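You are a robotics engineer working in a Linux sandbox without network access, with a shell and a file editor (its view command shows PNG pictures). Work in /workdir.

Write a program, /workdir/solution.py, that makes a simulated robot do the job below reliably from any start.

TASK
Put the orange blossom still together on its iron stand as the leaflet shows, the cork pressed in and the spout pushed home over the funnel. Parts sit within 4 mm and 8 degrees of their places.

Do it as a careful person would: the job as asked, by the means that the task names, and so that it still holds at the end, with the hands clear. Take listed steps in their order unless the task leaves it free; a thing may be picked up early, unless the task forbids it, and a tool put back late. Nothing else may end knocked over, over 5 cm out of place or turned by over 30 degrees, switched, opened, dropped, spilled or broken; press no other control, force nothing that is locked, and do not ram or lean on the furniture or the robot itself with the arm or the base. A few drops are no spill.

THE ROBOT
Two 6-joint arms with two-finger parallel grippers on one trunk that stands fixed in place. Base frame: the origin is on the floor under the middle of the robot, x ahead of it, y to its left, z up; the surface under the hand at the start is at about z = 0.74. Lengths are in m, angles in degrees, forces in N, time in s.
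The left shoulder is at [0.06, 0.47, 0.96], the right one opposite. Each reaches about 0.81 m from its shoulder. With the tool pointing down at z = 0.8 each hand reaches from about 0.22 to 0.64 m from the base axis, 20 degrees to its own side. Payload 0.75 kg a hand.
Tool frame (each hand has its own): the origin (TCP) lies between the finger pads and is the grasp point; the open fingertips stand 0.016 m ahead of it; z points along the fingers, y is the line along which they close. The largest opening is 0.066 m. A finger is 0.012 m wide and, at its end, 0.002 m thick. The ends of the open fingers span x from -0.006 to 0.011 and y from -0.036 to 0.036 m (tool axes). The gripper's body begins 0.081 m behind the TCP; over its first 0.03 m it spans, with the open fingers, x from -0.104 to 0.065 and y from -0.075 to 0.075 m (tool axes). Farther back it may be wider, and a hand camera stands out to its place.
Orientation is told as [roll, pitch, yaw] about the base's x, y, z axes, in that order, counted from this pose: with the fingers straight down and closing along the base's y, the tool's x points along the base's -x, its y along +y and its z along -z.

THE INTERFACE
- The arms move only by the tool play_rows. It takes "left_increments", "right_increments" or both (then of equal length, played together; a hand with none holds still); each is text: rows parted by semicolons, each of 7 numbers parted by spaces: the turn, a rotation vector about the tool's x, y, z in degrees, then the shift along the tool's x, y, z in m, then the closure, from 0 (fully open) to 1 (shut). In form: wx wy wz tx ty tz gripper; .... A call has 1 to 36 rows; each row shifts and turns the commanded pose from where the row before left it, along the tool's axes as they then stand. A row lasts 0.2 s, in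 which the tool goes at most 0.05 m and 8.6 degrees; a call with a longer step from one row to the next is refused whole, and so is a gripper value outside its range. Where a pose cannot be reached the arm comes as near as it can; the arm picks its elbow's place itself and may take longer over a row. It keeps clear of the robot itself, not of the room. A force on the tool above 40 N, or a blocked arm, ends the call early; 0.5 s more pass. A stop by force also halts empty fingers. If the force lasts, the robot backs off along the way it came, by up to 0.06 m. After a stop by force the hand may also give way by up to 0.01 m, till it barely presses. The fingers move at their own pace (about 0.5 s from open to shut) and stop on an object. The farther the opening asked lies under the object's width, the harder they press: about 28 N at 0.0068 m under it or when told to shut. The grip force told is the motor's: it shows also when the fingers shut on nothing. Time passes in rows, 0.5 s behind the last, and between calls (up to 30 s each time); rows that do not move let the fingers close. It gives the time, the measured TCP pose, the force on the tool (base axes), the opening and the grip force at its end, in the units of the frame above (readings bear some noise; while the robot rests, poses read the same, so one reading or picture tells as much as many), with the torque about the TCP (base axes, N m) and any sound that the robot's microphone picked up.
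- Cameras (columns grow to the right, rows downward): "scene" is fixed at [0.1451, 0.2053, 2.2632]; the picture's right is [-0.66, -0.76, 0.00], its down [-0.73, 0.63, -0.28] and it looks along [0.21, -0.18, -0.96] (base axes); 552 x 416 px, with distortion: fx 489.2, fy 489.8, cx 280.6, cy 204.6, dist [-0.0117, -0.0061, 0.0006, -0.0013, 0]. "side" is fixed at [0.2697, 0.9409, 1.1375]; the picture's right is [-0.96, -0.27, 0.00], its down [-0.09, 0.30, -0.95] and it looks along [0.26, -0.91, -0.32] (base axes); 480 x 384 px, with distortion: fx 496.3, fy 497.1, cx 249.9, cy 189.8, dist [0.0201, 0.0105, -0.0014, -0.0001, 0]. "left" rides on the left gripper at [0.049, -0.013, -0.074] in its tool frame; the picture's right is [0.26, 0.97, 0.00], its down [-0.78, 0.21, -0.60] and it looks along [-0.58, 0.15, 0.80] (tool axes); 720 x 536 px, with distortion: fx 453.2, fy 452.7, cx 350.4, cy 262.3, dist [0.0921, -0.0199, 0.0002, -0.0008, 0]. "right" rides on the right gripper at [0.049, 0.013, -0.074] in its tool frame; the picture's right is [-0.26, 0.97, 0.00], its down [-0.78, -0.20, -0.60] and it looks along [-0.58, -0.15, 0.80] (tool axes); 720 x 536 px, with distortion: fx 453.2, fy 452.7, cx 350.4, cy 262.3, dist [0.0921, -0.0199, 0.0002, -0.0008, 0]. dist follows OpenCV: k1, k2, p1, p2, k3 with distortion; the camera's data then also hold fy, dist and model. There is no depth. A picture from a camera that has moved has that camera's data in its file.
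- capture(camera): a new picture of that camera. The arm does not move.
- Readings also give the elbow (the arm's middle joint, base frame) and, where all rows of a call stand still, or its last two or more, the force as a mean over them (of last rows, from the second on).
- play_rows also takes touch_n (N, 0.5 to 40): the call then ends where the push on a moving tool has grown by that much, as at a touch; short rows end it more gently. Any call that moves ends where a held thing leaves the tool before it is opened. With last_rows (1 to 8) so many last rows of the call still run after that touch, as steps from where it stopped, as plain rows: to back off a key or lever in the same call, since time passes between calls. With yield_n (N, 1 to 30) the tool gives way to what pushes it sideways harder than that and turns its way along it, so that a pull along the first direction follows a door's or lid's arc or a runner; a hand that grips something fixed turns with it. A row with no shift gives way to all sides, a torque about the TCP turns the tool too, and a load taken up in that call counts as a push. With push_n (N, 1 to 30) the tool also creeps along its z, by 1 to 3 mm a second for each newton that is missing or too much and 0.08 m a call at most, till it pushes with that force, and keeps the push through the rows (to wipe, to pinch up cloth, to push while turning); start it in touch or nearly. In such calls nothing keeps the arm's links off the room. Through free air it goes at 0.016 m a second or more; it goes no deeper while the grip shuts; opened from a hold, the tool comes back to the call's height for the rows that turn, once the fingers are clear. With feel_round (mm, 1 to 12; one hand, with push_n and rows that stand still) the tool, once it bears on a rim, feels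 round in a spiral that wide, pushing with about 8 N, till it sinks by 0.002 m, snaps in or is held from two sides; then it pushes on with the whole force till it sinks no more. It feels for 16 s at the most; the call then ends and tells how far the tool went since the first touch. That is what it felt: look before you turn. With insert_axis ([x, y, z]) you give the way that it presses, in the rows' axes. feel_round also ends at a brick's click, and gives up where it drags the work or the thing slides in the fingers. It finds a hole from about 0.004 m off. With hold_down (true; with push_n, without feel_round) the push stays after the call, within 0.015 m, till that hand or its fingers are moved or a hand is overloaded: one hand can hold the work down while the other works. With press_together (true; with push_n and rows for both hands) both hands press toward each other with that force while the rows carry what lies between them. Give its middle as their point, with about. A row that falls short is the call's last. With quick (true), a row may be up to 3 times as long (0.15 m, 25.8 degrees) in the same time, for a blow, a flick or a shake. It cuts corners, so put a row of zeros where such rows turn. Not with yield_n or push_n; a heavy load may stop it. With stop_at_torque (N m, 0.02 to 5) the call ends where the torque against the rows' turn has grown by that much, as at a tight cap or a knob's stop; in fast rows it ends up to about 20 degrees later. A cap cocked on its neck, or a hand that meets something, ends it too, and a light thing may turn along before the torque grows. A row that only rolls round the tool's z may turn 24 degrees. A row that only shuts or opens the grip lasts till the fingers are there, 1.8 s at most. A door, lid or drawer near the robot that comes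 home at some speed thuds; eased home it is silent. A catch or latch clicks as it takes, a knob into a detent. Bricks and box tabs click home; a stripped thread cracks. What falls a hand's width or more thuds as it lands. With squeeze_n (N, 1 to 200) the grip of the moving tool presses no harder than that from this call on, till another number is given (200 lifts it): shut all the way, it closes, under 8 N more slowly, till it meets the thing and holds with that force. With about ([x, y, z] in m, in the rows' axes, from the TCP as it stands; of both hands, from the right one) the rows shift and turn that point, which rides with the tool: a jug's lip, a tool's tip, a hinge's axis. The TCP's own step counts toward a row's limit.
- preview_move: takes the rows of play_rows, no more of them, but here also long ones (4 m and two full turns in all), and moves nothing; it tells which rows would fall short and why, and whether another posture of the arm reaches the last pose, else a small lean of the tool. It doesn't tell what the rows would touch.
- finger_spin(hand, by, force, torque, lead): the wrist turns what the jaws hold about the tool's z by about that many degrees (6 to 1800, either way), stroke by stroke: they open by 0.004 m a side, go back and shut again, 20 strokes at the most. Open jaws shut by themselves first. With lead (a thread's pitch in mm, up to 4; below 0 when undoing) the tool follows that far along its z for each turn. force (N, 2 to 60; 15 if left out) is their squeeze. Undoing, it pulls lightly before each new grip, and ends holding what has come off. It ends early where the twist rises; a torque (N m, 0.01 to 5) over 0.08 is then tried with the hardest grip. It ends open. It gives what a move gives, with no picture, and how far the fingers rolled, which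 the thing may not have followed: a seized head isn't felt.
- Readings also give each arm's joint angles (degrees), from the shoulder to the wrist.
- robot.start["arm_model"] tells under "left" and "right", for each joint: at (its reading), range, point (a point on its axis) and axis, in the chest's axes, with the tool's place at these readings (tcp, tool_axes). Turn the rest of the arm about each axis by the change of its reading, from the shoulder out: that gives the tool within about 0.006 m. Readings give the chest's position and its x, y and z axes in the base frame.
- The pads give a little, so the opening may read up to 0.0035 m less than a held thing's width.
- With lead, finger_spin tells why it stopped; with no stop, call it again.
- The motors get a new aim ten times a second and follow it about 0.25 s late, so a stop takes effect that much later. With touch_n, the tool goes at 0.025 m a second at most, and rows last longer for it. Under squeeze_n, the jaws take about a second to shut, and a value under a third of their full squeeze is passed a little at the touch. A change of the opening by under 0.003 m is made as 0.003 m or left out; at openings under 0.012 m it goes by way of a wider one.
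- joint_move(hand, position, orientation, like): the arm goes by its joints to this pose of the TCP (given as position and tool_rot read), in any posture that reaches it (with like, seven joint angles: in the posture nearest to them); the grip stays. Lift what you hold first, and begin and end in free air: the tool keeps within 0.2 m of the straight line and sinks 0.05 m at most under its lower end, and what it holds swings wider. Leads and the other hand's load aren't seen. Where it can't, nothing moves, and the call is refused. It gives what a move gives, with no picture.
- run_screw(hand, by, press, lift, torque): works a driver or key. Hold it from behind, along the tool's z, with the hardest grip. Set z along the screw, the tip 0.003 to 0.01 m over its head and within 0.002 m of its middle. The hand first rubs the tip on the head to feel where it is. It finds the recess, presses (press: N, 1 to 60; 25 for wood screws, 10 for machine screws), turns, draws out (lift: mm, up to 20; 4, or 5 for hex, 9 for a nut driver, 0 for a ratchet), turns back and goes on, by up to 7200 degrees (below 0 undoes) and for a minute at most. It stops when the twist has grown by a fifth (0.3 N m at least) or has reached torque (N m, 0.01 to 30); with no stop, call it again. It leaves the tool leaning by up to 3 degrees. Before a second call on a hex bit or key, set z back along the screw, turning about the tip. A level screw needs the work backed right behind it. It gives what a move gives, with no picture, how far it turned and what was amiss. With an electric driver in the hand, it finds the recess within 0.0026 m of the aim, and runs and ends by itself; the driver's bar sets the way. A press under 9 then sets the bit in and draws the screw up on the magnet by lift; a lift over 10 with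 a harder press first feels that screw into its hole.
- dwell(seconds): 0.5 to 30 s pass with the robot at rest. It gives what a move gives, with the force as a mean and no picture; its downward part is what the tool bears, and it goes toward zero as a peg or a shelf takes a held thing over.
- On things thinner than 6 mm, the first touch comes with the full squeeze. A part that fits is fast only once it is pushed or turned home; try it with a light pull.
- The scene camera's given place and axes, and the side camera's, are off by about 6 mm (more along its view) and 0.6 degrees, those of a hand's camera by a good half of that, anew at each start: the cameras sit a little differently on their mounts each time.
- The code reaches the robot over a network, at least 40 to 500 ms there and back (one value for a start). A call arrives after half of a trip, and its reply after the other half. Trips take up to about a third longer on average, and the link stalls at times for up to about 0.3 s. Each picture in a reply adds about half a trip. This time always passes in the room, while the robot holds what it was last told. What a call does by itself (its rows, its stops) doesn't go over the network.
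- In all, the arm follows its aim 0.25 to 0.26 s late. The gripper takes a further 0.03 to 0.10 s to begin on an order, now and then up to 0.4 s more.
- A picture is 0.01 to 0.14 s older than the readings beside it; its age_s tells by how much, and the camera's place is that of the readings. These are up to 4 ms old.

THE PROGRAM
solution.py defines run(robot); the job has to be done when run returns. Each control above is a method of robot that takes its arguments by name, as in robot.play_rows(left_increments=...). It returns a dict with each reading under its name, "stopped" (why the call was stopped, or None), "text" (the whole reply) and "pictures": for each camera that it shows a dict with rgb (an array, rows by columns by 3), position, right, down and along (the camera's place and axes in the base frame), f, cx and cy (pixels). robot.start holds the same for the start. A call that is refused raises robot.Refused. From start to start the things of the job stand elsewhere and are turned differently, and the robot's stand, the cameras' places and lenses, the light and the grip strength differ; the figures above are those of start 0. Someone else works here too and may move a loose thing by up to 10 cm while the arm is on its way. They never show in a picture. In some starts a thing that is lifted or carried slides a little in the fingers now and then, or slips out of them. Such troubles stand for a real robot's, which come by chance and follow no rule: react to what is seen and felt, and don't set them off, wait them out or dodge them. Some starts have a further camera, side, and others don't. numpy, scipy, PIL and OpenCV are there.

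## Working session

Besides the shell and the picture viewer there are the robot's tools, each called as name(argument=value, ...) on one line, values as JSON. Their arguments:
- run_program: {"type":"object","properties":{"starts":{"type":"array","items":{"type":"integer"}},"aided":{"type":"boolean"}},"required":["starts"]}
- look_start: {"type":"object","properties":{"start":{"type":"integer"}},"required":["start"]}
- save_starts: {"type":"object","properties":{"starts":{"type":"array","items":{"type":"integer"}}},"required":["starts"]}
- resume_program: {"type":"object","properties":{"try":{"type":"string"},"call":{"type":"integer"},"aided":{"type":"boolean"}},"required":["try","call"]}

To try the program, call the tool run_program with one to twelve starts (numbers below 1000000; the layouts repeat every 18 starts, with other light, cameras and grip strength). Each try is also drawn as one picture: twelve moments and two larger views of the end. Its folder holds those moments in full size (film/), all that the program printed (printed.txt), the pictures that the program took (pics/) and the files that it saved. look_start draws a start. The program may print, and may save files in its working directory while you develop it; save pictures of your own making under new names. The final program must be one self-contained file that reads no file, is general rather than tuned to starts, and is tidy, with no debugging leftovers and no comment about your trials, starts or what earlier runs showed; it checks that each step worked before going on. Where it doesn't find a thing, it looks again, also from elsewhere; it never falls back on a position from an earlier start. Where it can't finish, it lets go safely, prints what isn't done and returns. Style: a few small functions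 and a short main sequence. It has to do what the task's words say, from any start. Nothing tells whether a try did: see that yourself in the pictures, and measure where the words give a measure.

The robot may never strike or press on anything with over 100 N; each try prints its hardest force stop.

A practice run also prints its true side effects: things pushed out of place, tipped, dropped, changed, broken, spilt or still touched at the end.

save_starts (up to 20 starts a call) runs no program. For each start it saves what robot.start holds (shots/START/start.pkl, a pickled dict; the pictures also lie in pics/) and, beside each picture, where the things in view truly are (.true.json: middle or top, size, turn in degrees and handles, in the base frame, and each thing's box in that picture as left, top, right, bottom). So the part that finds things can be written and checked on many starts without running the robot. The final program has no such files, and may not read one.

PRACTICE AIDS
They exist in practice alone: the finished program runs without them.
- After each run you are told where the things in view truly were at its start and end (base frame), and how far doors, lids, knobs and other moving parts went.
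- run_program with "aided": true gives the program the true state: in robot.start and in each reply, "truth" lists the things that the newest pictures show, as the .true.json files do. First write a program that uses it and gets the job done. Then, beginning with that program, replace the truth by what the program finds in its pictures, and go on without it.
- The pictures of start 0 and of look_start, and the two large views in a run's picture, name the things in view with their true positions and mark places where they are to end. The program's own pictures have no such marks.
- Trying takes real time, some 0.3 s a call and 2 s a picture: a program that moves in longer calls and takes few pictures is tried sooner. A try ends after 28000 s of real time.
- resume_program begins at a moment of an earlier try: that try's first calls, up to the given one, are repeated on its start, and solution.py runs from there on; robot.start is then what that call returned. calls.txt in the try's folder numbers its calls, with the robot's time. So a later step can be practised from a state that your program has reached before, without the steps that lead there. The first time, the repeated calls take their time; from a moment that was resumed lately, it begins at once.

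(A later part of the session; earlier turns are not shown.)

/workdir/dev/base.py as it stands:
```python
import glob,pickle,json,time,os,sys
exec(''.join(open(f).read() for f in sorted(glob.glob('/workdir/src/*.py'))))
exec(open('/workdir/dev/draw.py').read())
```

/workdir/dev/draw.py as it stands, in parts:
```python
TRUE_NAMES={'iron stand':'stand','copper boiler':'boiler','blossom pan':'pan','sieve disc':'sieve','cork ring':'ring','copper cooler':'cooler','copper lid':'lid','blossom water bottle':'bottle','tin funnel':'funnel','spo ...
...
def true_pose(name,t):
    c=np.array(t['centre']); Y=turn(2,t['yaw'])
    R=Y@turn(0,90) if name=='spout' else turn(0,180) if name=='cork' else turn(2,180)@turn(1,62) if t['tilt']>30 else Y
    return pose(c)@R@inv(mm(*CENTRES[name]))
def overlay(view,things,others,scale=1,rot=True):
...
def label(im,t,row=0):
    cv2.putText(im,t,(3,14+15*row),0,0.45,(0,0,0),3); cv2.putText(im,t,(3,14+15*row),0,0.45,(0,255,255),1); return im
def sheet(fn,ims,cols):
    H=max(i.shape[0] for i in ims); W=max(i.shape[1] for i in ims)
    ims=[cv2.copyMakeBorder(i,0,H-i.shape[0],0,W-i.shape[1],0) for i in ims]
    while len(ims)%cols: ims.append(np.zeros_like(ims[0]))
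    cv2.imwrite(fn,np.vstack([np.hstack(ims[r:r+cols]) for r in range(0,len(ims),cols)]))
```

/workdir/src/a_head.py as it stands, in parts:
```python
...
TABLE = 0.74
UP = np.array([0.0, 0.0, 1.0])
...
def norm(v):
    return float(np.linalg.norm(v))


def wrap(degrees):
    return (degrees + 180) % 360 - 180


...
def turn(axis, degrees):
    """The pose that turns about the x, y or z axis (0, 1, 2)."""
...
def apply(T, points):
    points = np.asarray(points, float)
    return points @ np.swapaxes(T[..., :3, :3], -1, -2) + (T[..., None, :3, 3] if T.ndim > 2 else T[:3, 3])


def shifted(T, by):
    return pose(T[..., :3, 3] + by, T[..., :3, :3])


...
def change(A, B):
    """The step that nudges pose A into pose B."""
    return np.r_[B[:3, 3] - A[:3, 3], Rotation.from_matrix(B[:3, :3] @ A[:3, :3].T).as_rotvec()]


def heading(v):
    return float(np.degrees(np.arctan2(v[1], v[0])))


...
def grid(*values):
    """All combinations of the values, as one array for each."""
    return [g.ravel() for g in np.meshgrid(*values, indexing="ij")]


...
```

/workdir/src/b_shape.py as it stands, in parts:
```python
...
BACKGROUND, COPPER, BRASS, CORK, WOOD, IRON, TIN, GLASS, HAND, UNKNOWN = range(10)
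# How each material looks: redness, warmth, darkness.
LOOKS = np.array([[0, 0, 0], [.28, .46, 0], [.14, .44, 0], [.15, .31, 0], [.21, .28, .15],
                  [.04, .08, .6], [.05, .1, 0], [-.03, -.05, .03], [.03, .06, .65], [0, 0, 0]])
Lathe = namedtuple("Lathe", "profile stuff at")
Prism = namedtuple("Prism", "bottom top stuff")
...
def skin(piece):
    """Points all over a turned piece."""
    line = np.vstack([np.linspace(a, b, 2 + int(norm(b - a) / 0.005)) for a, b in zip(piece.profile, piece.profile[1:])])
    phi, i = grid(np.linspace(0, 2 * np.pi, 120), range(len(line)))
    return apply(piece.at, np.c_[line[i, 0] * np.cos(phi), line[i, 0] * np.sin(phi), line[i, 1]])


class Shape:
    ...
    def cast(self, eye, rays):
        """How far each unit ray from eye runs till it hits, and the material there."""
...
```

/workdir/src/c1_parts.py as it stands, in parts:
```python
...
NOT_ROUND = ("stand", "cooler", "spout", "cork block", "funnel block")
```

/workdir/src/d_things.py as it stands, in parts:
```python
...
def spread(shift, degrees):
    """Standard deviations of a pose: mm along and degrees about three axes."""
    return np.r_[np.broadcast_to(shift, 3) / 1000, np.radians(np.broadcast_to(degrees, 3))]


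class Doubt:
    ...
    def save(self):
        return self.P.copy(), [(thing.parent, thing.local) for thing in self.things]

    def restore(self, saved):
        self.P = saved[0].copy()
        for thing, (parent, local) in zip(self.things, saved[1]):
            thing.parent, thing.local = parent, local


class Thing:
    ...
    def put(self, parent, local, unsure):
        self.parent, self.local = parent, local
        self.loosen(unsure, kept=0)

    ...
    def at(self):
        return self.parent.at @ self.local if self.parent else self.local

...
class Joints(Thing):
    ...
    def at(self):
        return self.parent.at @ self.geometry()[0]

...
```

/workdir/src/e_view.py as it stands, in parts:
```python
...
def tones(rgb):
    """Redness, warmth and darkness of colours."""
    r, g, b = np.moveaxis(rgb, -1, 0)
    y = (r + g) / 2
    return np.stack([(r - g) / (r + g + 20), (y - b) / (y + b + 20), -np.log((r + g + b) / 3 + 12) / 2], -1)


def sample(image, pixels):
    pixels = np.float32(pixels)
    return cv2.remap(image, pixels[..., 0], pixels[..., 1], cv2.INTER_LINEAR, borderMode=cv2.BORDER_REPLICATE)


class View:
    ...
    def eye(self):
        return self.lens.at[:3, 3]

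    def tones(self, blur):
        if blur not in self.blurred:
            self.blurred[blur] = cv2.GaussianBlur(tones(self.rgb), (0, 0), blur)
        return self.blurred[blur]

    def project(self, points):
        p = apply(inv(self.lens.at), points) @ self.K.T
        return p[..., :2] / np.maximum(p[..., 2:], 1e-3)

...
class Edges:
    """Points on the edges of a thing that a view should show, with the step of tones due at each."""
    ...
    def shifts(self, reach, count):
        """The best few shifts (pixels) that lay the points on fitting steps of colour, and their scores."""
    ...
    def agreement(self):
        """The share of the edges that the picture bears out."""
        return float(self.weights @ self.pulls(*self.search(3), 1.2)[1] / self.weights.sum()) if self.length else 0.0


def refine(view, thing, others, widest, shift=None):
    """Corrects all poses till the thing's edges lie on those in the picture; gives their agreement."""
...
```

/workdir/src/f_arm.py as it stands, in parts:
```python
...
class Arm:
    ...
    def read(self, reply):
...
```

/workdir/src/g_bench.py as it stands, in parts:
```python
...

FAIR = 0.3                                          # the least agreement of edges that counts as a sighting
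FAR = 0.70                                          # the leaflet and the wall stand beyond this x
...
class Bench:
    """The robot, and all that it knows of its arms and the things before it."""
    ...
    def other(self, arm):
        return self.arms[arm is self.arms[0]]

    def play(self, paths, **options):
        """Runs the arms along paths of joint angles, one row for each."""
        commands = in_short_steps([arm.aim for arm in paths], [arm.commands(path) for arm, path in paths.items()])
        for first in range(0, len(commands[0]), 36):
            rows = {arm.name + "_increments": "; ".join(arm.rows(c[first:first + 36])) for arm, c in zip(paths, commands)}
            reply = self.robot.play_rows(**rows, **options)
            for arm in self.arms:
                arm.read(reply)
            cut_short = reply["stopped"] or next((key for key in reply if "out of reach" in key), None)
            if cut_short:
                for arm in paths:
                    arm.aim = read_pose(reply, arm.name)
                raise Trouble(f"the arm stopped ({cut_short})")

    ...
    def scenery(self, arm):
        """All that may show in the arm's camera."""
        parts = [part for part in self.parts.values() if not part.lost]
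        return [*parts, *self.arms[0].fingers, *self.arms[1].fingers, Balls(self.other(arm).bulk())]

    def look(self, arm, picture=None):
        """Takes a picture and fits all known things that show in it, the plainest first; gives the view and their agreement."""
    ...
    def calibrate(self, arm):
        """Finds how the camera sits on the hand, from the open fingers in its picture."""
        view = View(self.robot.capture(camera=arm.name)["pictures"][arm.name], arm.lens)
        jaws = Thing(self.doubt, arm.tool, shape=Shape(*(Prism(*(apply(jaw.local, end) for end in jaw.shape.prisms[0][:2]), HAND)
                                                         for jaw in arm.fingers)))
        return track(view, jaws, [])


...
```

run_program(starts=[27,28,29,30,31,32,33,34,35])

```text
start 27: the program ran to its end; ended at 39 s after 18 calls; force stops 0; side effects: none; picture: runs/013_start27/film.png
truly, at the start (base frame, m): iron stand middle [0.536, 0.064, 0.748], turned -95.0 degrees; copper boiler middle [0.444, 0.566, 0.79], turned -11.0 degrees; blossom pan middle [0.649, 0.514, 0.776], turned -110.0 degrees; sieve disc middle [0.37, 0.247, 0.755], turned -123.0 degrees; cork ring middle [0.534, 0.295, 0.745], turned -89.0 degrees; copper cooler middle [0.566, -0.361, 0.792], turned 87.0 degrees; copper lid middle [0.373, -0.336, 0.765], turned 46.0 degrees; blossom water bottle middle [0.47, -0.162, 0.792], turned -105.0 degrees; tin funnel middle [0.606, -0.142, 0.763], turned 75.0 degrees; spout pipe middle [0.394, 0.105, 0.748], turned -70.0 degrees; cork stopper middle [0.394, -0.043, 0.753], turned 104.0 degrees; stopper block middle [0.335, -0.1, 0.749], turned -90.0 degrees; funnel block middle [0.345, -0.015, 0.751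], turned -90.0 degrees
truly, at the end (base frame, m): iron stand middle [0.536, 0.064, 0.748], turned -95.0 degrees; copper boiler middle [0.444, 0.566, 0.79], turned -11.0 degrees; blossom pan middle [0.649, 0.514, 0.776], turned -110.0 degrees; sieve disc middle [0.37, 0.247, 0.755], turned -123.0 degrees; cork ring middle [0.534, 0.295, 0.745], turned -89.0 degrees; copper cooler middle [0.566, -0.361, 0.792], turned 87.0 degrees; copper lid middle [0.373, -0.336, 0.765], turned 46.0 degrees; blossom water bottle middle [0.47, -0.162, 0.792], turned -105.0 degrees; tin funnel middle [0.606, -0.142, 0.763], turned 75.0 degrees; spout pipe middle [0.394, 0.105, 0.748], turned -70.0 degrees; cork stopper middle [0.394, -0.043, 0.753], turned 104.0 degrees
0.5599028118935786
0.7591890073926438

start 28: the program ran to its end; ended at 45 s after 18 calls; force stops 0; side effects: none; picture: runs/013_start28/film.png
truly, at the start (base frame, m): iron stand middle [0.517, -0.001, 0.748], turned -1.0 degrees; copper boiler middle [0.435, 0.592, 0.79], turned 164.0 degrees; blossom pan middle [0.648, 0.495, 0.776], turned -106.0 degrees; sieve disc middle [0.37, 0.271, 0.755], turned 35.0 degrees; cork ring middle [0.567, 0.3, 0.745], turned -87.0 degrees; copper cooler middle [0.637, -0.326, 0.792], turned 85.0 degrees; copper lid middle [0.467, -0.401, 0.765], turned 177.0 degrees; blossom water bottle middle [0.339, -0.291, 0.792], turned -106.0 degrees; tin funnel middle [0.414, -0.147, 0.763], turned -4.0 degrees; spout pipe middle [0.335, 0.085, 0.748], turned -79.0 degrees; cork stopper middle [0.318, -0.184, 0.753], turned 5.0 degrees; funnel block middle [0.345, -0.015, 0.751], turned -90.0 degrees; stopper block middle [0.335, -0.1, 0.749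], turned -90.0 degrees
truly, at the end (base frame, m): iron stand middle [0.517, -0.001, 0.748], turned -1.0 degrees; copper boiler middle [0.435, 0.592, 0.79], turned 164.0 degrees; blossom pan middle [0.648, 0.495, 0.776], turned -106.0 degrees; sieve disc middle [0.37, 0.271, 0.755], turned 35.0 degrees; cork ring middle [0.567, 0.3, 0.745], turned -87.0 degrees; copper cooler middle [0.637, -0.326, 0.792], turned 85.0 degrees; copper lid middle [0.467, -0.401, 0.765], turned 177.0 degrees; blossom water bottle middle [0.339, -0.291, 0.792], turned -106.0 degrees; tin funnel middle [0.414, -0.147, 0.763], turned -4.0 degrees; spout pipe middle [0.335, 0.085, 0.748], turned -79.0 degrees; cork stopper middle [0.318, -0.184, 0.753], turned 5.0 degrees
0.689840216534958
0.745560047503141

start 29: the program ran to its end; ended at 42 s after 18 calls; force stops 0; side effects: none; picture: runs/013_start29/film.png
truly, at the start (base frame, m): iron stand middle [0.584, 0.021, 0.748], turned 123.0 degrees; copper boiler middle [0.466, 0.479, 0.79], turned 11.0 degrees; blossom pan middle [0.697, 0.446, 0.776], turned 71.0 degrees; sieve disc middle [0.419, 0.297, 0.755], turned -104.0 degrees; cork ring middle [0.598, 0.263, 0.745], turned -85.0 degrees; copper cooler middle [0.669, -0.342, 0.792], turned 71.0 degrees; copper lid middle [0.466, -0.424, 0.765], turned 108.0 degrees; blossom water bottle middle [0.486, -0.239, 0.792], turned -137.0 degrees; tin funnel middle [0.388, 0.15, 0.763], turned -103.0 degrees; spout pipe middle [0.395, 0.027, 0.748], turned -91.0 degrees; cork stopper middle [0.321, -0.056, 0.753], turned 155.0 degrees; stopper block middle [0.385, -0.15, 0.749], turned -90.0 degrees; funnel block middle [0.395, -0.065, 0.751],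 turned -90.0 degrees
truly, at the end (base frame, m): iron stand middle [0.584, 0.021, 0.748], turned 123.0 degrees; copper boiler middle [0.466, 0.479, 0.79], turned 11.0 degrees; blossom pan middle [0.697, 0.446, 0.776], turned 71.0 degrees; sieve disc middle [0.419, 0.297, 0.755], turned -104.0 degrees; cork ring middle [0.598, 0.263, 0.745], turned -85.0 degrees; copper cooler middle [0.669, -0.342, 0.792], turned 71.0 degrees; copper lid middle [0.466, -0.424, 0.765], turned 108.0 degrees; blossom water bottle middle [0.486, -0.239, 0.792], turned -137.0 degrees; tin funnel middle [0.388, 0.15, 0.763], turned -103.0 degrees; spout pipe middle [0.395, 0.027, 0.748], turned -91.0 degrees; cork stopper middle [0.321, -0.056, 0.753], turned 155.0 degrees
0.6615305707614939
0.798025027107098

start 30: the program ran to its end; ended at 43 s after 18 calls; force stops 0; side effects: none; picture: runs/013_start30/film.png
truly, at the start (base frame, m): iron stand middle [0.573, -0.157, 0.748], turned -84.0 degrees; copper boiler middle [0.408, 0.314, 0.79], turned -83.0 degrees; blossom pan middle [0.635, 0.324, 0.776], turned -89.0 degrees; sieve disc middle [0.375, 0.136, 0.755], turned -145.0 degrees; cork ring middle [0.585, 0.109, 0.745], turned -26.0 degrees; copper cooler middle [0.639, -0.529, 0.792], turned 59.0 degrees; copper lid middle [0.396, -0.58, 0.765], turned 173.0 degrees; blossom water bottle middle [0.45, -0.289, 0.792], turned 179.0 degrees; tin funnel middle [0.36, -0.203, 0.756], turned -93.0 degrees; spout pipe middle [0.325, -0.045, 0.748], turned -82.0 degrees; cork stopper middle [0.45, -0.008, 0.753], turned 85.0 degrees; funnel block middle [0.41, -0.198, 0.751], turned -85.0 degrees; stopper block middle [0.335, -0.3, 0.749],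 turned -90.0 degrees; leaflet middle [0.819, -0.155, 0.873], turned -94.0 degrees
truly, at the end (base frame, m): iron stand middle [0.573, -0.157, 0.748], turned -84.0 degrees; copper boiler middle [0.408, 0.314, 0.79], turned -83.0 degrees; blossom pan middle [0.635, 0.324, 0.776], turned -89.0 degrees; sieve disc middle [0.375, 0.136, 0.755], turned -145.0 degrees; cork ring middle [0.585, 0.109, 0.745], turned -26.0 degrees; copper cooler middle [0.639, -0.529, 0.792], turned 59.0 degrees; copper lid middle [0.396, -0.58, 0.765], turned 173.0 degrees; blossom water bottle middle [0.45, -0.289, 0.792], turned 179.0 degrees; tin funnel middle [0.36, -0.203, 0.756], turned -93.0 degrees; spout pipe middle [0.325, -0.045, 0.748], turned -82.0 degrees; cork stopper middle [0.45, -0.008, 0.753], turned 85.0 degrees; stopper block middle [0.335, -0.3, 0.749], turned -90.0 degrees
0.7232134153434299
0.6173366708083343

start 31: the program ran to its end; ended at 41 s after 18 calls; force stops 0; side effects: none; picture: runs/013_start31/film.png
truly, at the start (base frame, m): iron stand middle [0.563, 0.093, 0.748], turned 76.0 degrees; copper boiler middle [0.434, 0.581, 0.79], turned -154.0 degrees; blossom pan middle [0.664, 0.519, 0.776], turned -138.0 degrees; sieve disc middle [0.382, 0.354, 0.755], turned -55.0 degrees; cork ring middle [0.591, 0.322, 0.745], turned -1.0 degrees; copper cooler middle [0.629, -0.338, 0.792], turned 118.0 degrees; copper lid middle [0.382, -0.372, 0.765], turned -135.0 degrees; blossom water bottle middle [0.397, -0.18, 0.792], turned -127.0 degrees; tin funnel middle [0.412, -0.043, 0.763], turned 87.0 degrees; spout pipe middle [0.344, 0.095, 0.748], turned -112.0 degrees; cork stopper middle [0.525, -0.081, 0.753],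 turned 137.0 degrees; stopper block middle [0.335, -0.1, 0.749], turned -90.0 degrees; funnel block middle [0.345, -0.015, 0.751], turned -90.0 degrees; leaflet middle [0.8, 0.146, 0.873], turned -95.0 degrees
truly, at the end (base frame, m): iron stand middle [0.563, 0.093, 0.748], turned 76.0 degrees; copper boiler middle [0.434, 0.581, 0.79], turned -154.0 degrees; blossom pan middle [0.664, 0.519, 0.776], turned -138.0 degrees; sieve disc middle [0.382, 0.354, 0.755], turned -55.0 degrees; cork ring middle [0.591, 0.322, 0.745], turned -1.0 degrees; copper cooler middle [0.629, -0.338, 0.792], turned 118.0 degrees; copper lid middle [0.382, -0.372, 0.765], turned -135.0 degrees; blossom water bottle middle [0.397, -0.18, 0.792], turned -127.0 degrees; tin funnel middle [0.412, -0.043, 0.763], turned 87.0 degrees; spout pipe middle [0.344, 0.095, 0.748], turned -112.0 degrees; cork stopper middle [0.525, -0.081, 0.753], turned 137.0 degrees
0.7345927334237012
0.7621241079890685

start 32: the program ran to its end; ended at 43 s after 18 calls; force stops 0; side effects: none; picture: runs/013_start32/film.png
truly, at the start (base frame, m): iron stand middle [0.621, -0.122, 0.748], turned -64.0 degrees; copper boiler middle [0.417, 0.349, 0.79], turned -71.0 degrees; blossom pan middle [0.693, 0.372, 0.776], turned 104.0 degrees; sieve disc middle [0.439, 0.16, 0.755], turned 88.0 degrees; cork ring middle [0.597, 0.166, 0.745], turned 87.0 degrees; copper cooler middle [0.608, -0.438, 0.792], turned -86.0 degrees; copper lid middle [0.42, -0.534, 0.765], turned 38.0 degrees; blossom water bottle middle [0.472, -0.349, 0.792], turned -110.0 degrees; tin funnel middle [0.461, -0.107, 0.767], turned -81.0 degrees; spout pipe middle [0.381, -0.078, 0.748], turned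 -110.0 degrees; cork stopper middle [0.45, 0.053, 0.753], turned -16.0 degrees; stopper block middle [0.385, -0.25, 0.749], turned -90.0 degrees; funnel block middle [0.461, -0.107, 0.751], turned -81.0 degrees
truly, at the end (base frame, m): iron stand middle [0.621, -0.122, 0.748], turned -64.0 degrees; copper boiler middle [0.417, 0.349, 0.79], turned -71.0 degrees; blossom pan middle [0.693, 0.372, 0.776], turned 104.0 degrees; sieve disc middle [0.439, 0.16, 0.755], turned 88.0 degrees; cork ring middle [0.597, 0.166, 0.745], turned 87.0 degrees; copper cooler middle [0.608, -0.438, 0.792], turned -86.0 degrees; copper lid middle [0.42, -0.534, 0.765], turned 38.0 degrees; blossom water bottle middle [0.472, -0.349, 0.792], turned -110.0 degrees; tin funnel middle [0.461, -0.107, 0.767], turned -81.0 degrees; spout pipe middle [0.381, -0.078, 0.748], turned -110.0 degrees; cork stopper middle [0.45, 0.053, 0.753], turned -16.0 degrees; stopper block middle [0.385, -0.25, 0.749], turned -90.0 degrees
0.7004742661912475
0.7689203166871251

start 33: the program ran to its end; ended at 40 s after 18 calls; force stops 0; side effects: none; picture: runs/013_start33/film.png
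truly, at the start (base frame, m): iron stand middle [0.566, -0.059, 0.748], turned 93.0 degrees; copper boiler middle [0.426, 0.372, 0.79], turned -153.0 degrees; blossom pan middle [0.638, 0.349, 0.776], turned -100.0 degrees; sieve disc middle [0.339, 0.141, 0.755], turned 166.0 degrees; cork ring middle [0.562, 0.172, 0.745], turned -91.0 degrees; copper cooler middle [0.674, -0.412, 0.792], turned -3.0 degrees; copper lid middle [0.436, -0.466, 0.765], turned -50.0 degrees; blossom water bottle middle [0.341, -0.318, 0.792], turned -79.0 degrees; tin funnel middle [0.49, -0.281, 0.763], turned 72.0 degrees; spout pipe middle [0.346, -0.006, 0.748], turned -73.0 degrees; cork stopper middle [0.278, -0.218, 0.753], turned -100.0 degrees; stopper block middle [0.335, -0.2, 0.749], turned -90.0 degrees; funnel block middle [0.345, -0.115, 0.751], turned -90.0 degrees
truly, at the end (base frame, m): iron stand middle [0.566, -0.059, 0.748], turned 93.0 degrees; copper boiler middle [0.426, 0.372, 0.79], turned -153.0 degrees; blossom pan middle [0.638, 0.349, 0.776], turned -100.0 degrees; sieve disc middle [0.339, 0.141, 0.755], turned 166.0 degrees; cork ring middle [0.562, 0.172, 0.745], turned -91.0 degrees; copper cooler middle [0.674, -0.412, 0.792], turned -3.0 degrees; copper lid middle [0.436, -0.466, 0.765], turned -50.0 degrees; blossom water bottle middle [0.341, -0.318, 0.792], turned -79.0 degrees; tin funnel middle [0.49, -0.281, 0.763], turned 72.0 degrees; spout pipe middle [0.346, -0.006, 0.748], turned -73.0 degrees; cork stopper middle [0.278, -0.218, 0.753], turned -100.0 degrees; stopper block middle [0.335, -0.2, 0.749], turned -90.0 degrees
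0.7244892165967989
0.7313228673377992

start 34: the program ran to its end; ended at 44 s after 18 calls; force stops 0; side effects: none; picture: runs/013_start34/film.png
truly, at the start (base frame, m): iron stand middle [0.537, -0.093, 0.748], turned -12.0 degrees; copper boiler middle [0.401, 0.286, 0.79], turned -92.0 degrees; blossom pan middle [0.623, 0.33, 0.776], turned -34.0 degrees; sieve disc middle [0.375, 0.113, 0.755], turned 83.0 degrees; cork ring middle [0.586, 0.126, 0.745], turned -90.0 degrees; copper cooler middle [0.607, -0.505, 0.792], turned -74.0 degrees; copper lid middle [0.395, -0.514, 0.765], turned -17.0 degrees; blossom water bottle middle [0.514, -0.311, 0.792], turned -87.0 degrees; tin funnel middle [0.44, -0.248, 0.763], turned 86.0 degrees; spout pipe middle [0.324, -0.092, 0.748], turned -58.0 degrees; cork stopper middle [0.362, -0.382, 0.753], turned 158.0 degrees; stopper block middle [0.335, -0.3, 0.749], turned -90.0 degrees; funnel block middle [0.345, -0.215, 0.751], turned -90.0 degrees; leaflet middle [0.822, -0.186, 0.873], turned -88.0 degrees
truly, at the end (base frame, m): iron stand middle [0.537, -0.093, 0.748], turned -12.0 degrees; copper boiler middle [0.401, 0.286, 0.79], turned -92.0 degrees; blossom pan middle [0.623, 0.33, 0.776], turned -34.0 degrees; sieve disc middle [0.375, 0.113, 0.755], turned 83.0 degrees; cork ring middle [0.586, 0.126, 0.745], turned -90.0 degrees; copper cooler middle [0.607, -0.505, 0.792], turned -74.0 degrees; copper lid middle [0.395, -0.514, 0.765], turned -17.0 degrees; blossom water bottle middle [0.514, -0.311, 0.792], turned -87.0 degrees; tin funnel middle [0.44, -0.248, 0.763], turned 86.0 degrees; spout pipe middle [0.324, -0.092, 0.748], turned -58.0 degrees; cork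 stopper middle [0.362, -0.382, 0.753], turned 158.0 degrees; stopper block middle [0.335, -0.3, 0.749], turned -90.0 degrees; funnel block middle [0.345, -0.215, 0.751], turned -90.0 degrees
0.6010519495051447
0.8185816383426238

start 35: the program ran to its end; ended at 40 s after 18 calls; force stops 0; side effects: none; picture: runs/013_start35/film.png
truly, at the start (base frame, m): iron stand middle [0.504, -0.019, 0.748], turned -93.0 degrees; copper boiler middle [0.44, 0.438, 0.79], turned 18.0 degrees; blossom pan middle [0.686, 0.383, 0.776], turned 161.0 degrees; sieve disc middle [0.323, 0.169, 0.755], turned 120.0 degrees; cork ring middle [0.489, 0.241, 0.745], turned 178.0 degrees; copper cooler middle [0.623, -0.396, 0.792], turned 169.0 degrees; copper lid middle [0.407, -0.457, 0.765], turned -75.0 degrees; blossom water bottle middle [0.498, -0.262, 0.792], turned 95.0 degrees; tin funnel middle [0.654, -0.138, 0.763], turned -144.0 degrees; spout pipe middle [0.329, -0.027, 0.748], turned -82.0 degrees; cork stopper middle [0.344, -0.318, 0.753], turned 179.0 degrees; funnel block middle [0.345, -0.115, 0.751], turned -90.0 degrees; stopper block middle [0.335, -0.2, 0.749], turned -90.0 degrees
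truly, at the end (base frame, m): iron stand middle [0.504, -0.019, 0.748], turned -93.0 degrees; copper boiler middle [0.44, 0.438, 0.79], turned 18.0 degrees; blossom pan middle [0.686, 0.383, 0.776], turned 161.0 degrees; sieve disc middle [0.323, 0.169, 0.755], turned 120.0 degrees; cork ring middle [0.489, 0.241, 0.745], turned 178.0 degrees; copper cooler middle [0.623, -0.396, 0.792], turned 169.0 degrees; copper lid middle [0.407, -0.457, 0.765], turned -75.0 degrees; blossom water bottle middle [0.498, -0.262, 0.792], turned 95.0 degrees; tin funnel middle [0.654, -0.138, 0.763], turned -144.0 degrees; spout pipe middle [0.329, -0.027, 0.748], turned -82.0 degrees; cork stopper middle [0.344, -0.318, 0.753], turned 179.0 degrees; stopper block middle [0.335, -0.2, 0.749], turned -90.0 degrees
0.6658246676069545
0.6196083101032424
```

```bash
cd /workdir && cat > dev/replay.py <<'E'
def survey_log(n):
    f=glob.glob(f'/workdir/runs/01[23]_start{n}/log.pkl')[0]
    start,log=pickle.load(open(f,'rb'))
    truth={TRUE_NAMES[t['name']]:t for f in glob.glob(f'/workdir/shots/{n%18}/pics/*.true.json') for t in json.load(open(f))['things'] if t['name'] in TRUE_NAMES}
    return start,log,truth
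class Tape:
    def __init__(s,start): s.start=start; s.pic=None
    def capture(s,camera): return s.pic
E
python3 - <<'E'
exec(open('/workdir/dev/base.py').read()); exec(open('/workdir/dev/replay.py').read())
start,log,truth=survey_log(23)
ims=[d['pictures'][k['camera']]['rgb'][::-1,::-1,::-1] for n,k,d in log if n=='capture'][2:]
sheet('v/a.png',[cv2.resize(i,None,fx=.75,fy=.75,interpolation=cv2.INTER_AREA) for i in ims],3)
E
```

```text
(no output)
```

View /workdir/v/a.png

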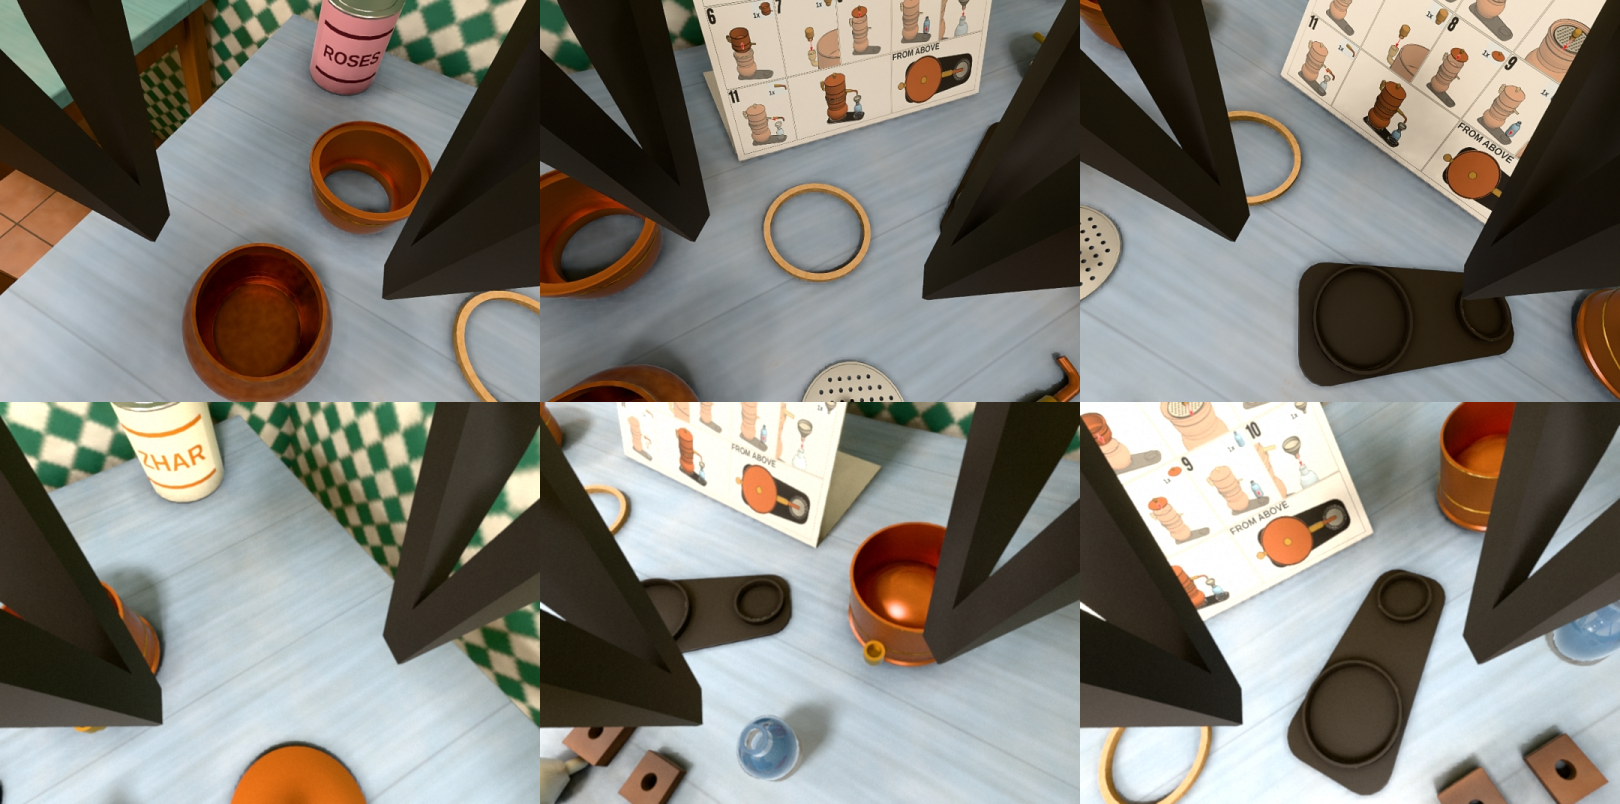

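```bash
cd /workdir && cat > dev/t21.py <<'E'
exec(open('/workdir/dev/base.py').read()); exec(open('/workdir/dev/replay.py').read())
np.set_printoptions(precision=2,suppress=True,linewidth=150)
S={};TN={}
for n in range(18,36):
    start,log,truth=survey_log(n); r=Tape(start); b=Bench(r); t0=time.time()
    for k,t in truth.items(): p=b.parts[k]; p.put(None,true_pose(k,t),spread(1,1)); p.lost=False
    for i,(f,k,d) in enumerate(log):
        if f=='play_rows':
            for a in b.arms: a.read(d)
        else:
            a=b.arms[k['camera']=='right']; r.pic=d
            if i<2: b.calibrate(a)
            v=b.look(a)
            px=np.c_[*grid(range(10,710,4),range(10,530,4))].astype(float); far,stuff=v.cast(b.scenery(a),px); T=v.tones(1.5)[px[:,1].astype(int),px[:,0].astype(int)]
            rays=v.rays(px); hit=v.eye+rays*((TABLE-v.eye[2])/rays[:,2])[:,None]
            tab=(stuff==0)&(hit[:,0]>0.34)&(hit[:,0]<0.68)&(abs(hit[:,1])<0.55); base=np.median(T[tab],0); TN.setdefault('table',[]).append(T[tab][::20]-base); TN.setdefault('base',[]).append(base[None])
            for p,(s,sh) in v.scores.items():
                if isinstance(p,Part):
                    S.setdefault(p.name,[]).append((s,sh,n,i))
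                    if s>0.4: m=(p.cast(v.eye,rays)[0]==far)&np.isfinite(far); TN.setdefault(p.name,[]).append(T[m]-base)
    print(n,'%.1fs'%(time.time()-t0),b.arms[0].joints.local,b.arms[1].joints.local)
for k,v in S.items():
    v=np.array(v); print(k,len(v),np.percentile(v[:,0],[0,5,25,50,90]),'low',[(int(x[2]),int(x[3]),round(x[1],2)) for x in v.tolist() if x[0]<0.35][:6])
for k,v in TN.items(): v=np.vstack(v); print(k,*np.percentile(v,[10,50,90],axis=0).T)
E
OMP_NUM_THREADS=1 python3 dev/t21.py
```

```text
18 2.4s [-0.29 -0.01 -0.43  1.9  -2.31  2.25] [-0.08  0.02 -0.03  0.44  0.42  2.21]
19 2.5s [ 0.03  0.3  -0.45 -0.07 -0.89  3.09] [-0.53 -0.13  0.05  1.54  1.59 -0.24]
20 2.2s [ 0.54  0.03  0.03 -1.48 -1.88 -0.31] [ 0.42 -0.16 -0.14 -0.46 -1.08 -2.39]
21 2.3s [-0.26  0.04 -0.43  1.1   0.12  1.22] [-0.56 -0.04 -0.28  2.25 -0.21 -0.45]
22 2.5s [ 0.77  0.17 -0.22 -2.32 -0.67  0.87] [-0.67 -0.12 -0.23  2.02  0.74  0.11]
23 2.5s [ 0.14  0.14 -0.14 -0.58  0.16  0.08] [-0.3  -0.03  0.14  0.3   1.48  0.7 ]
24 2.5s [-0.49  0.15 -0.27  1.31  1.06  0.33] [-0.81 -0.08 -0.08  2.16  0.64  1.5 ]
25 2.6s [-0.3   0.16 -0.12  0.01  0.19  2.04] [-0.61  0.16 -0.1   1.71 -0.42  3.84]
26 2.5s [-0.13  0.01 -0.05  0.58 -0.64  4.22] [-0.42  0.2  -0.13  0.75  0.23  1.66]
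27 2.6s [-0.03 -0.06  0.03 -0.3   0.36  1.83] [ 0.79 -0.01  0.04 -2.15 -1.9   1.67]
28 2.5s [-1.05 -0.15  0.04  2.67  2.1  -1.63] [ 0.89 -0.06  0.04 -2.24 -2.63  0.65]
29 2.6s [-0.36 -0.32 -0.07  2.   -2.24 -0.37] [ 0.43  0.21 -0.35 -2.    1.38 -2.53]
30 2.5s [-0.2   0.21 -0.23  0.63 -2.44  1.66] [ 0.17  0.01  0.01 -0.95 -1.69  0.48]
31 2.7s [-0.46 -0.15  0.12  1.36  0.2  -1.95] [-1.01 -0.12 -0.14  3.31 -1.3   2.24]
32 2.6s [ 0.59  0.64 -0.27 -2.6   1.49 -2.17] [ 0.47 -0.21  0.07 -1.28 -0.98  0.87]
33 2.6s [ 0.63  0.18 -0.32 -1.52 -1.46 -2.99] [ 0.68  0.21 -0.16 -2.11  0.14  1.28]
34 2.4s [ 0.32  0.29 -0.57 -0.79 -1.08 -2.64] [ 0.65  0.07 -0.13 -2.   -0.04 -0.01]
35 2.6s [-0.67 -0.32 -0.03  2.26 -1.95 -0.  ] [-0.61 -0.41  0.12  2.41 -0.82  0.3 ]
ring 100 [0.39 0.72 0.82 0.87 0.89] low []
sieve 61 [0.33 0.77 0.85 0.86 0.88] low [(32, 1, 0.17)]
stand 109 [0.71 0.79 0.83 0.83 0.85] low []
boiler 46 [0.75 0.77 0.8  0.84 0.86] low []
funnel 57 [0.2  0.57 0.73 0.77 0.83] low [(23, 14, 0.56), (30, 16, 0.35)]
spout 58 [0.58 0.7  0.81 0.85 0.89] low []
cooler 71 [0.59 0.68 0.74 0.77 0.82] low []
funnel block 59 [0.36 0.49 0.66 0.76 0.87] low []
cork block 42 [0.44 0.48 0.68 0.74 0.87] low []
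cork 37 [0.76 0.78 0.83 0.84 0.86] low []
lid 39 [0.73 0.79 0.83 0.87 0.89] low []
bottle 51 [0.59 0.64 0.68 0.72 0.78] low []
pan 63 [0.47 0.58 0.67 0.73 0.81] low []
table [-0.01  0.    0.01] [-0.01 -0.    0.02] [-0.05 -0.    0.14]
base [-0.07 -0.05 -0.02] [-0.08 -0.05 -0.03] [-2.6  -2.53 -2.47]
ring [0.11 0.16 0.18] [0.23 0.34 0.43] [-0.02  0.09  0.32]
sieve [0.05 0.06 0.08] [0.09 0.12 0.16] [-0.08  0.04  0.21]
stand [0.08 0.12 0.15] [0.18 0.29 0.37] [0.66 0.78 0.99]
boiler [0.29 0.4  0.64] [0.4  0.66 0.78] [0.39 0.55 0.91]
funnel [0.03 0.06 0.08] [0.08 0.13 0.22] [-0.08  0.15  0.36]
spout [0.12 0.2  0.35] [0.3  0.57 0.76] [0.08 0.29 0.42]
cooler [0.23 0.35 0.72] [0.39 0.67 0.8 ] [0.33 0.51 0.79]
funnel block [0.16 0.23 0.28] [0.21 0.34 0.46] [0.28 0.4  0.77]
cork block [0.15 0.23 0.26] [0.19 0.34 0.44] [0.27 0.39 0.73]
cork [0.12 0.17 0.19] [0.23 0.36 0.49] [0.   0.13 0.36]
lid [0.28 0.36 0.38] [0.52 0.78 0.82] [0.13 0.33 0.45]
bottle [-0.16 -0.08  0.  ] [-0.15 -0.09  0.01] [0.11 0.2  0.31]
pan [0.23 0.36 0.48] [0.32 0.7  0.78] [0.33 0.51 0.68]
```

```bash
cd /workdir && python3 - <<'E'
s=open('/workdir/src/b_shape.py').read()
s=s.replace('''# How each material looks: redness, warmth, darkness.
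''','''# How each material differs from the table in redness, warmth and darkness: just across its outline, and all over.
''').replace('''Lathe = namedtuple''','''FILLS = np.array([[0, 0, .03], [.34, .66, .45], [.2, .57, .3], [.16, .35, .1], [.23, .34, .4],
                  [.12, .29, .8], [.06, .12, .08], [-.08, -.09, .2]])
Lathe = namedtuple''')
open('/workdir/src/b_shape.py','w').write(s)
s=open('/workdir/src/g_bench.py').read()
s=s.replace("FAIR = 0.3  ","FAIR = 0.4  ")
open('/workdir/src/g_bench.py','w').write(s)
E
cat > src/h_find.py <<'E'


# ---------------------------------------------------------------- finding things on the table

CELL = 0.004
CELLS = np.stack(np.meshgrid(np.arange(0.2, 0.9, CELL), np.arange(-0.76, 0.76, CELL), TABLE, indexing="ij"), -1)[:, :, 0]
SURE = 0.58   # the least agreement of edges on which a thing counts as found


class Search:
    """Looks in one view for parts whose place isn't known: first by their colour, then by their edges."""

    def __init__(self, view, scenery):
        self.view, self.scenery = view, scenery
        width, height = view.size // 4
        rows, columns = grid(range(height), range(width))
        hidden = np.isfinite(view.cast(scenery, 4.0 * np.c_[columns, rows] + 1.5)[0]).reshape(height, width)
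        self.bare = 1 - cv2.resize(cv2.dilate(np.float32(hidden), None), tuple(view.size))
        tone, bare = self.from_above(0)
        bluish = tone[(bare > 0.5) & (tone[..., 0] < 0) & (tone[..., 1] < -0.01)]
        self.table = np.median(bluish, 0) if len(bluish) else np.zeros(3)

    def from_above(self, height):
        """The tones on a level plane, and where it shows."""
        pixels = self.view.project(CELLS + height * UP)
        return sample(self.view.tones(1), pixels), sample(self.bare, pixels) * self.view.inside(pixels, 0)

    def likeness(self, tone, stuff):
        weights = np.array([1.3, 1, 0.4])
        off = np.linalg.norm((tone - self.table - FILLS[stuff]) * weights, axis=-1)
        return np.exp(-0.5 * (off / (0.3 * norm(FILLS[stuff] * weights) + 0.04 + 0.04 * (stuff == BACKGROUND))) ** 2)

    def clues(self, shape, rest):
        """Where a patch of the shape's colour and size lies on the table: the best few places for its middle."""
        middle = apply(rest, shape.middle)
        radii = np.linalg.norm((apply(rest, shape.skin) - middle)[:, :2], axis=1) / CELL
        outer = np.percentile(radii, 90)
        line = np.arange(-int(1.2 * outer + 5), int(1.2 * outer + 5) + 1)
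        r = np.hypot(*np.meshgrid(line, line))
        inside, border = (r > radii.min() - 0.5) & (r < outer), (r > 1.2 * outer + 1) & (r < line[-1])
        tone, bare = self.from_above(middle[2])
        stuff = (shape.prisms or shape.lathes)[0].stuff
        filled = cv2.filter2D(self.likeness(tone, stuff) * bare, -1, inside / inside.sum())
        clear = cv2.filter2D(self.likeness(tone, BACKGROUND) * bare + 0.6 * (1 - bare), -1, border / border.sum())
        score = np.float32(filled * clear)
        peaks = np.flatnonzero((score > 0.08) & (score >= cv2.dilate(score, np.ones((len(line) // 2,) * 2, np.uint8))))
        return CELLS.reshape(-1, 3)[peaks[np.argsort(-score.ravel()[peaks])[:3]]] + middle[2] * UP

    def lay(self, part, lying, pixel):
        """Puts the part on the table, lying so, with its middle at that pixel."""
        middle, eye, ray = apply(lying, part.shape.middle), self.view.eye, self.view.rays(pixel[None])[0]
        flat = np.allclose(lying[2], (0, 0, 1, 0))
        unsure = spread((30, 30, 0.3), (0.2, 0.2, 20)) if flat else spread((30, 30, 1), (3, 3, 20))
        part.put(None, shifted(lying, eye + ray * (TABLE + middle[2] - eye[2]) / ray[2] - middle), unsure)

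    def fit(self, part, lying, pixel):
        self.lay(part, lying, pixel)
        score = refine(self.view, part, self.scenery, 7)
        return score * min(1, Edges(self.view, part, self.scenery).share / min(0.6, 0.9 * Edges(self.view, part).share + 0.2) + 0.1)

    def guesses(self, part, rest, place):
        """The best few ways to lay the part near a place: (score, lying, pixel)."""
        steps = 1 if part.name not in NOT_ROUND and abs(rest[2, 2]) > 0.99 else 24
        pixel, found = self.view.project(place), []
        reach = (0.3 * part.shape.radius + 0.006) * self.view.K[0, 0] / norm(place - self.view.eye)
        for lying in turn(2, np.arange(steps) * 360 / steps) @ rest:
            self.lay(part, lying, pixel)
            edges = Edges(self.view, part, self.scenery, 4 + 60 * part.shape.radius)
            if edges.share > 0.25:
                found += [(score, lying, pixel + shift) for score, shift in edges.shifts(reach, 1 if steps > 1 else 2)]
        return sorted((guess for guess in found if guess[0] > 0.3), key=lambda guess: -guess[0])[:3]

    def find(self, parts, unusual):
        """Places those of the parts that show. Unless unusual is set, it tries only their usual way to lie."""
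        doubt, tried = self.view.lens.doubt, []
        before = doubt.save()
        for part in parts:
            for rest in part.kind.rests[:None if unusual else 1]:
                for place in self.clues(part.shape, rest):
                    for _, lying, pixel in self.guesses(part, rest, place):
                        score = self.fit(part, lying, pixel)
                        tried.append((score + part.shape.radius, part, shifted(part.at, -part.at[:3, 3] * (1, 1, 0) - TABLE * UP),
                                      self.view.project(part.middle()), lying))
                        doubt.restore(before)
        for score, part, fitted, pixel, lying in sorted(tried, key=lambda trial: -trial[0]):
            if part.lost and score > SURE:
                before = doubt.save()
                lying = turn(2, np.degrees(change(lying, fitted)[5])) @ lying
                if self.fit(part, lying, pixel) > SURE and not any(overlap(part, other) for other in self.scenery):
                    part.lost = False
                    self.scenery.append(part)
                else:
                    doubt.restore(before)


def overlap(part, other):
    """Whether two parts take up much the same room."""
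    if not isinstance(other, Part) or norm(part.middle() - other.middle()) > part.shape.radius + other.shape.radius:
        return False
    small, large = sorted((part, other), key=lambda p: p.shape.radius)
    sides = ConvexHull(large.skin()).equations
    return ((small.skin() @ sides[:, :3].T + sides[:, 3]).max(1) < 0.002).mean() > 0.35
E
cat > dev/t22.py <<'E'
exec(open('/workdir/dev/base.py').read()); exec(open('/workdir/dev/replay.py').read())
np.set_printoptions(precision=2,suppress=True,linewidth=150)
for n in map(int,sys.argv[1:]):
    start,log,truth=survey_log(n); r=Tape(start); b=Bench(r); t0=time.time(); ims=[]; first={}
    for i,(f,k,d) in enumerate(log):
        if f=='play_rows':
            for a in b.arms: a.read(d)
        else:
            a=b.arms[k['camera']=='right']; r.pic=d
            if i<2: b.calibrate(a)
            v=b.look(a); lost=[p for p in b.parts.values() if p.lost]
            Search(v,b.scenery(a)).find(lost,True)
            for p in lost:
                if not p.lost: first[p.name]=(len(ims),round(Edges(v,p,b.scenery(a)).agreement(),2))
            im=overlay(v,b.scenery(a)[:-1],b.scenery(a)); label(im,' '.join(p.name for p in lost if not p.lost)); ims.append(cv2.resize(im,None,fx=.62,fy=.62,interpolation=cv2.INTER_AREA))
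    sheet(f'v/s{n}.png',ims,4)
    E={k:(p.middle()-apply(true_pose(k,truth[k]),p.shape.middle))*1000 for k,p in b.parts.items() if not p.lost}; m=np.median(list(E.values()),0)
    Y={k:wrap(heading(b.parts[k].at[:3,0])-truth[k]['yaw']) for k in('stand','cooler','spout') if k in E}
    print(n,'%.0fs'%(time.time()-t0),'off',m,'lost',[k for k,p in b.parts.items() if p.lost],'BAD',{k:(first[k],round(norm(e-m))) for k,e in E.items() if norm(e-m)>6},{k:round(y) for k,y in Y.items() if abs(y)>3},'min',min((s,k) for k,(i,s) in first.items()),flush=True)
E
export OMP_NUM_THREADS=1; python3 dev/t22.py 18 19 20 21 22 23 24 25 26 > v/o1.txt 2>&1 & python3 dev/t22.py 27 28 29 30 31 32 33 34 35 > v/o2.txt 2>&1; wait; cat v/o1.txt v/o2.txt
```

```text
18 16s off [ 2.56 -4.38  0.11] lost [] BAD {'boiler': ((2, 0.87), 8), 'pan': ((2, 0.72), 10), 'funnel': ((0, 0.75), 18), 'spout': ((4, 0.84), 17)} {'cooler': 38} min (0.69, 'bottle')
19 20s off [-4.02 -2.51  0.25] lost ['boiler'] BAD {'pan': ((3, 0.71), 9), 'funnel block': ((0, 0.59), 470)} {} min (0.59, 'funnel block')
20 23s off [ 6.22 -2.4   0.21] lost ['lid', 'cork block', 'funnel block'] BAD {'cork': ((1, 0.7), 774)} {} min (0.7, 'cork')
21 20s off [ 1.8  -0.02  0.34] lost ['bottle', 'cork block'] BAD {'funnel block': ((0, 0.6), 468)} {} min (0.6, 'funnel block')
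22 17s off [1.57 1.6  0.13] lost [] BAD {'bottle': ((0, 0.62), 839), 'funnel': ((1, 0.78), 22)} {'cooler': 54} min (0.62, 'bottle')
23 14s off [-1.46 -1.54  0.18] lost ['lid'] BAD {'cooler': ((1, 0.71), 12), 'funnel': ((3, 0.69), 527)} {'cooler': -171} min (0.68, 'bottle')
24 14s off [-1.57  2.4   0.21] lost [] BAD {'pan': ((2, 0.7), 8)} {} min (0.7, 'pan')
25 13s off [2.95 2.18 0.27] lost [] BAD {'pan': ((2, 0.74), 6), 'cork': ((0, 0.59), 568), 'spout': ((1, 0.8), 839)} {'spout': 167} min (0.59, 'cork')
26 14s off [ 1.26 -3.27  0.28] lost [] BAD {'cooler': ((1, 0.79), 7), 'spout': ((3, 0.66), 17)} {'cooler': -157} min (0.66, 'spout')
27 16s off [2.53 2.62 0.27] lost [] BAD {} {} min (0.67, 'bottle')
28 13s off [2.72 0.97 0.26] lost [] BAD {'boiler': ((2, 0.84), 7)} {} min (0.73, 'pan')
29 18s off [ 3.56 -6.65  0.16] lost ['spout'] BAD {'boiler': ((2, 0.85), 6), 'pan': ((0, 0.81), 9), 'cooler': ((1, 0.84), 7), 'cork': ((3, 0.59), 134), 'lid': ((1, 0.8), 9)} {} min (0.59, 'cork')
30 21s off [ 8.91 -2.32  0.07] lost ['funnel', 'cork block'] BAD {'funnel block': ((4, 0.71), 374)} {} min (0.7, 'lid')
31 16s off [ 2.99  5.49 -0.01] lost ['sieve', 'spout'] BAD {'boiler': ((2, 0.85), 6), 'funnel': ((1, 0.79), 19)} {} min (0.74, 'funnel block')
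32 21s off [2.56 4.19 0.02] lost ['stand'] BAD {'funnel': ((1, 0.77), 29), 'funnel block': ((0, 0.59), 161)} {} min (0.59, 'funnel block')
33 17s off [4.34 0.17 0.12] lost [] BAD {'cork': ((4, 0.64), 497), 'funnel': ((1, 0.79), 28)} {} min (0.64, 'cork')
34 21s off [ 1.94 -1.83  0.1 ] lost ['funnel block'] BAD {'cork': ((1, 0.59), 649), 'cork block': ((7, 0.62), 88)} {} min (0.59, 'cork')
35 14s off [ 8.96 -1.41  0.24] lost ['boiler', 'cork block'] BAD {'cork': ((0, 0.69), 507), 'lid': ((5, 0.84), 6), 'spout': ((0, 0.64), 441), 'funnel block': ((3, 0.59), 453)} {'cooler': -159, 'spout': -112} min (0.59, 'funnel block')
```

```bash
cd /workdir && python3 -c "
import cv2,numpy as np
g=lambda n,i:(lambda im:im[(i//4)*332:(i//4+1)*332,(i%4)*446:(i%4+1)*446])(cv2.imread(f'v/s{n}.png'))
L=[(25,0),(25,1),(33,1),(35,0),(22,0),(23,3),(20,1),(19,0),(18,4),(30,4),(26,3),(33,4)]
ims=[g(*x) for x in L]
cv2.imwrite('v/a.png',np.vstack([np.hstack(ims[i:i+4]) for i in (0,4,8)]))"
```

```text
(no output)
```

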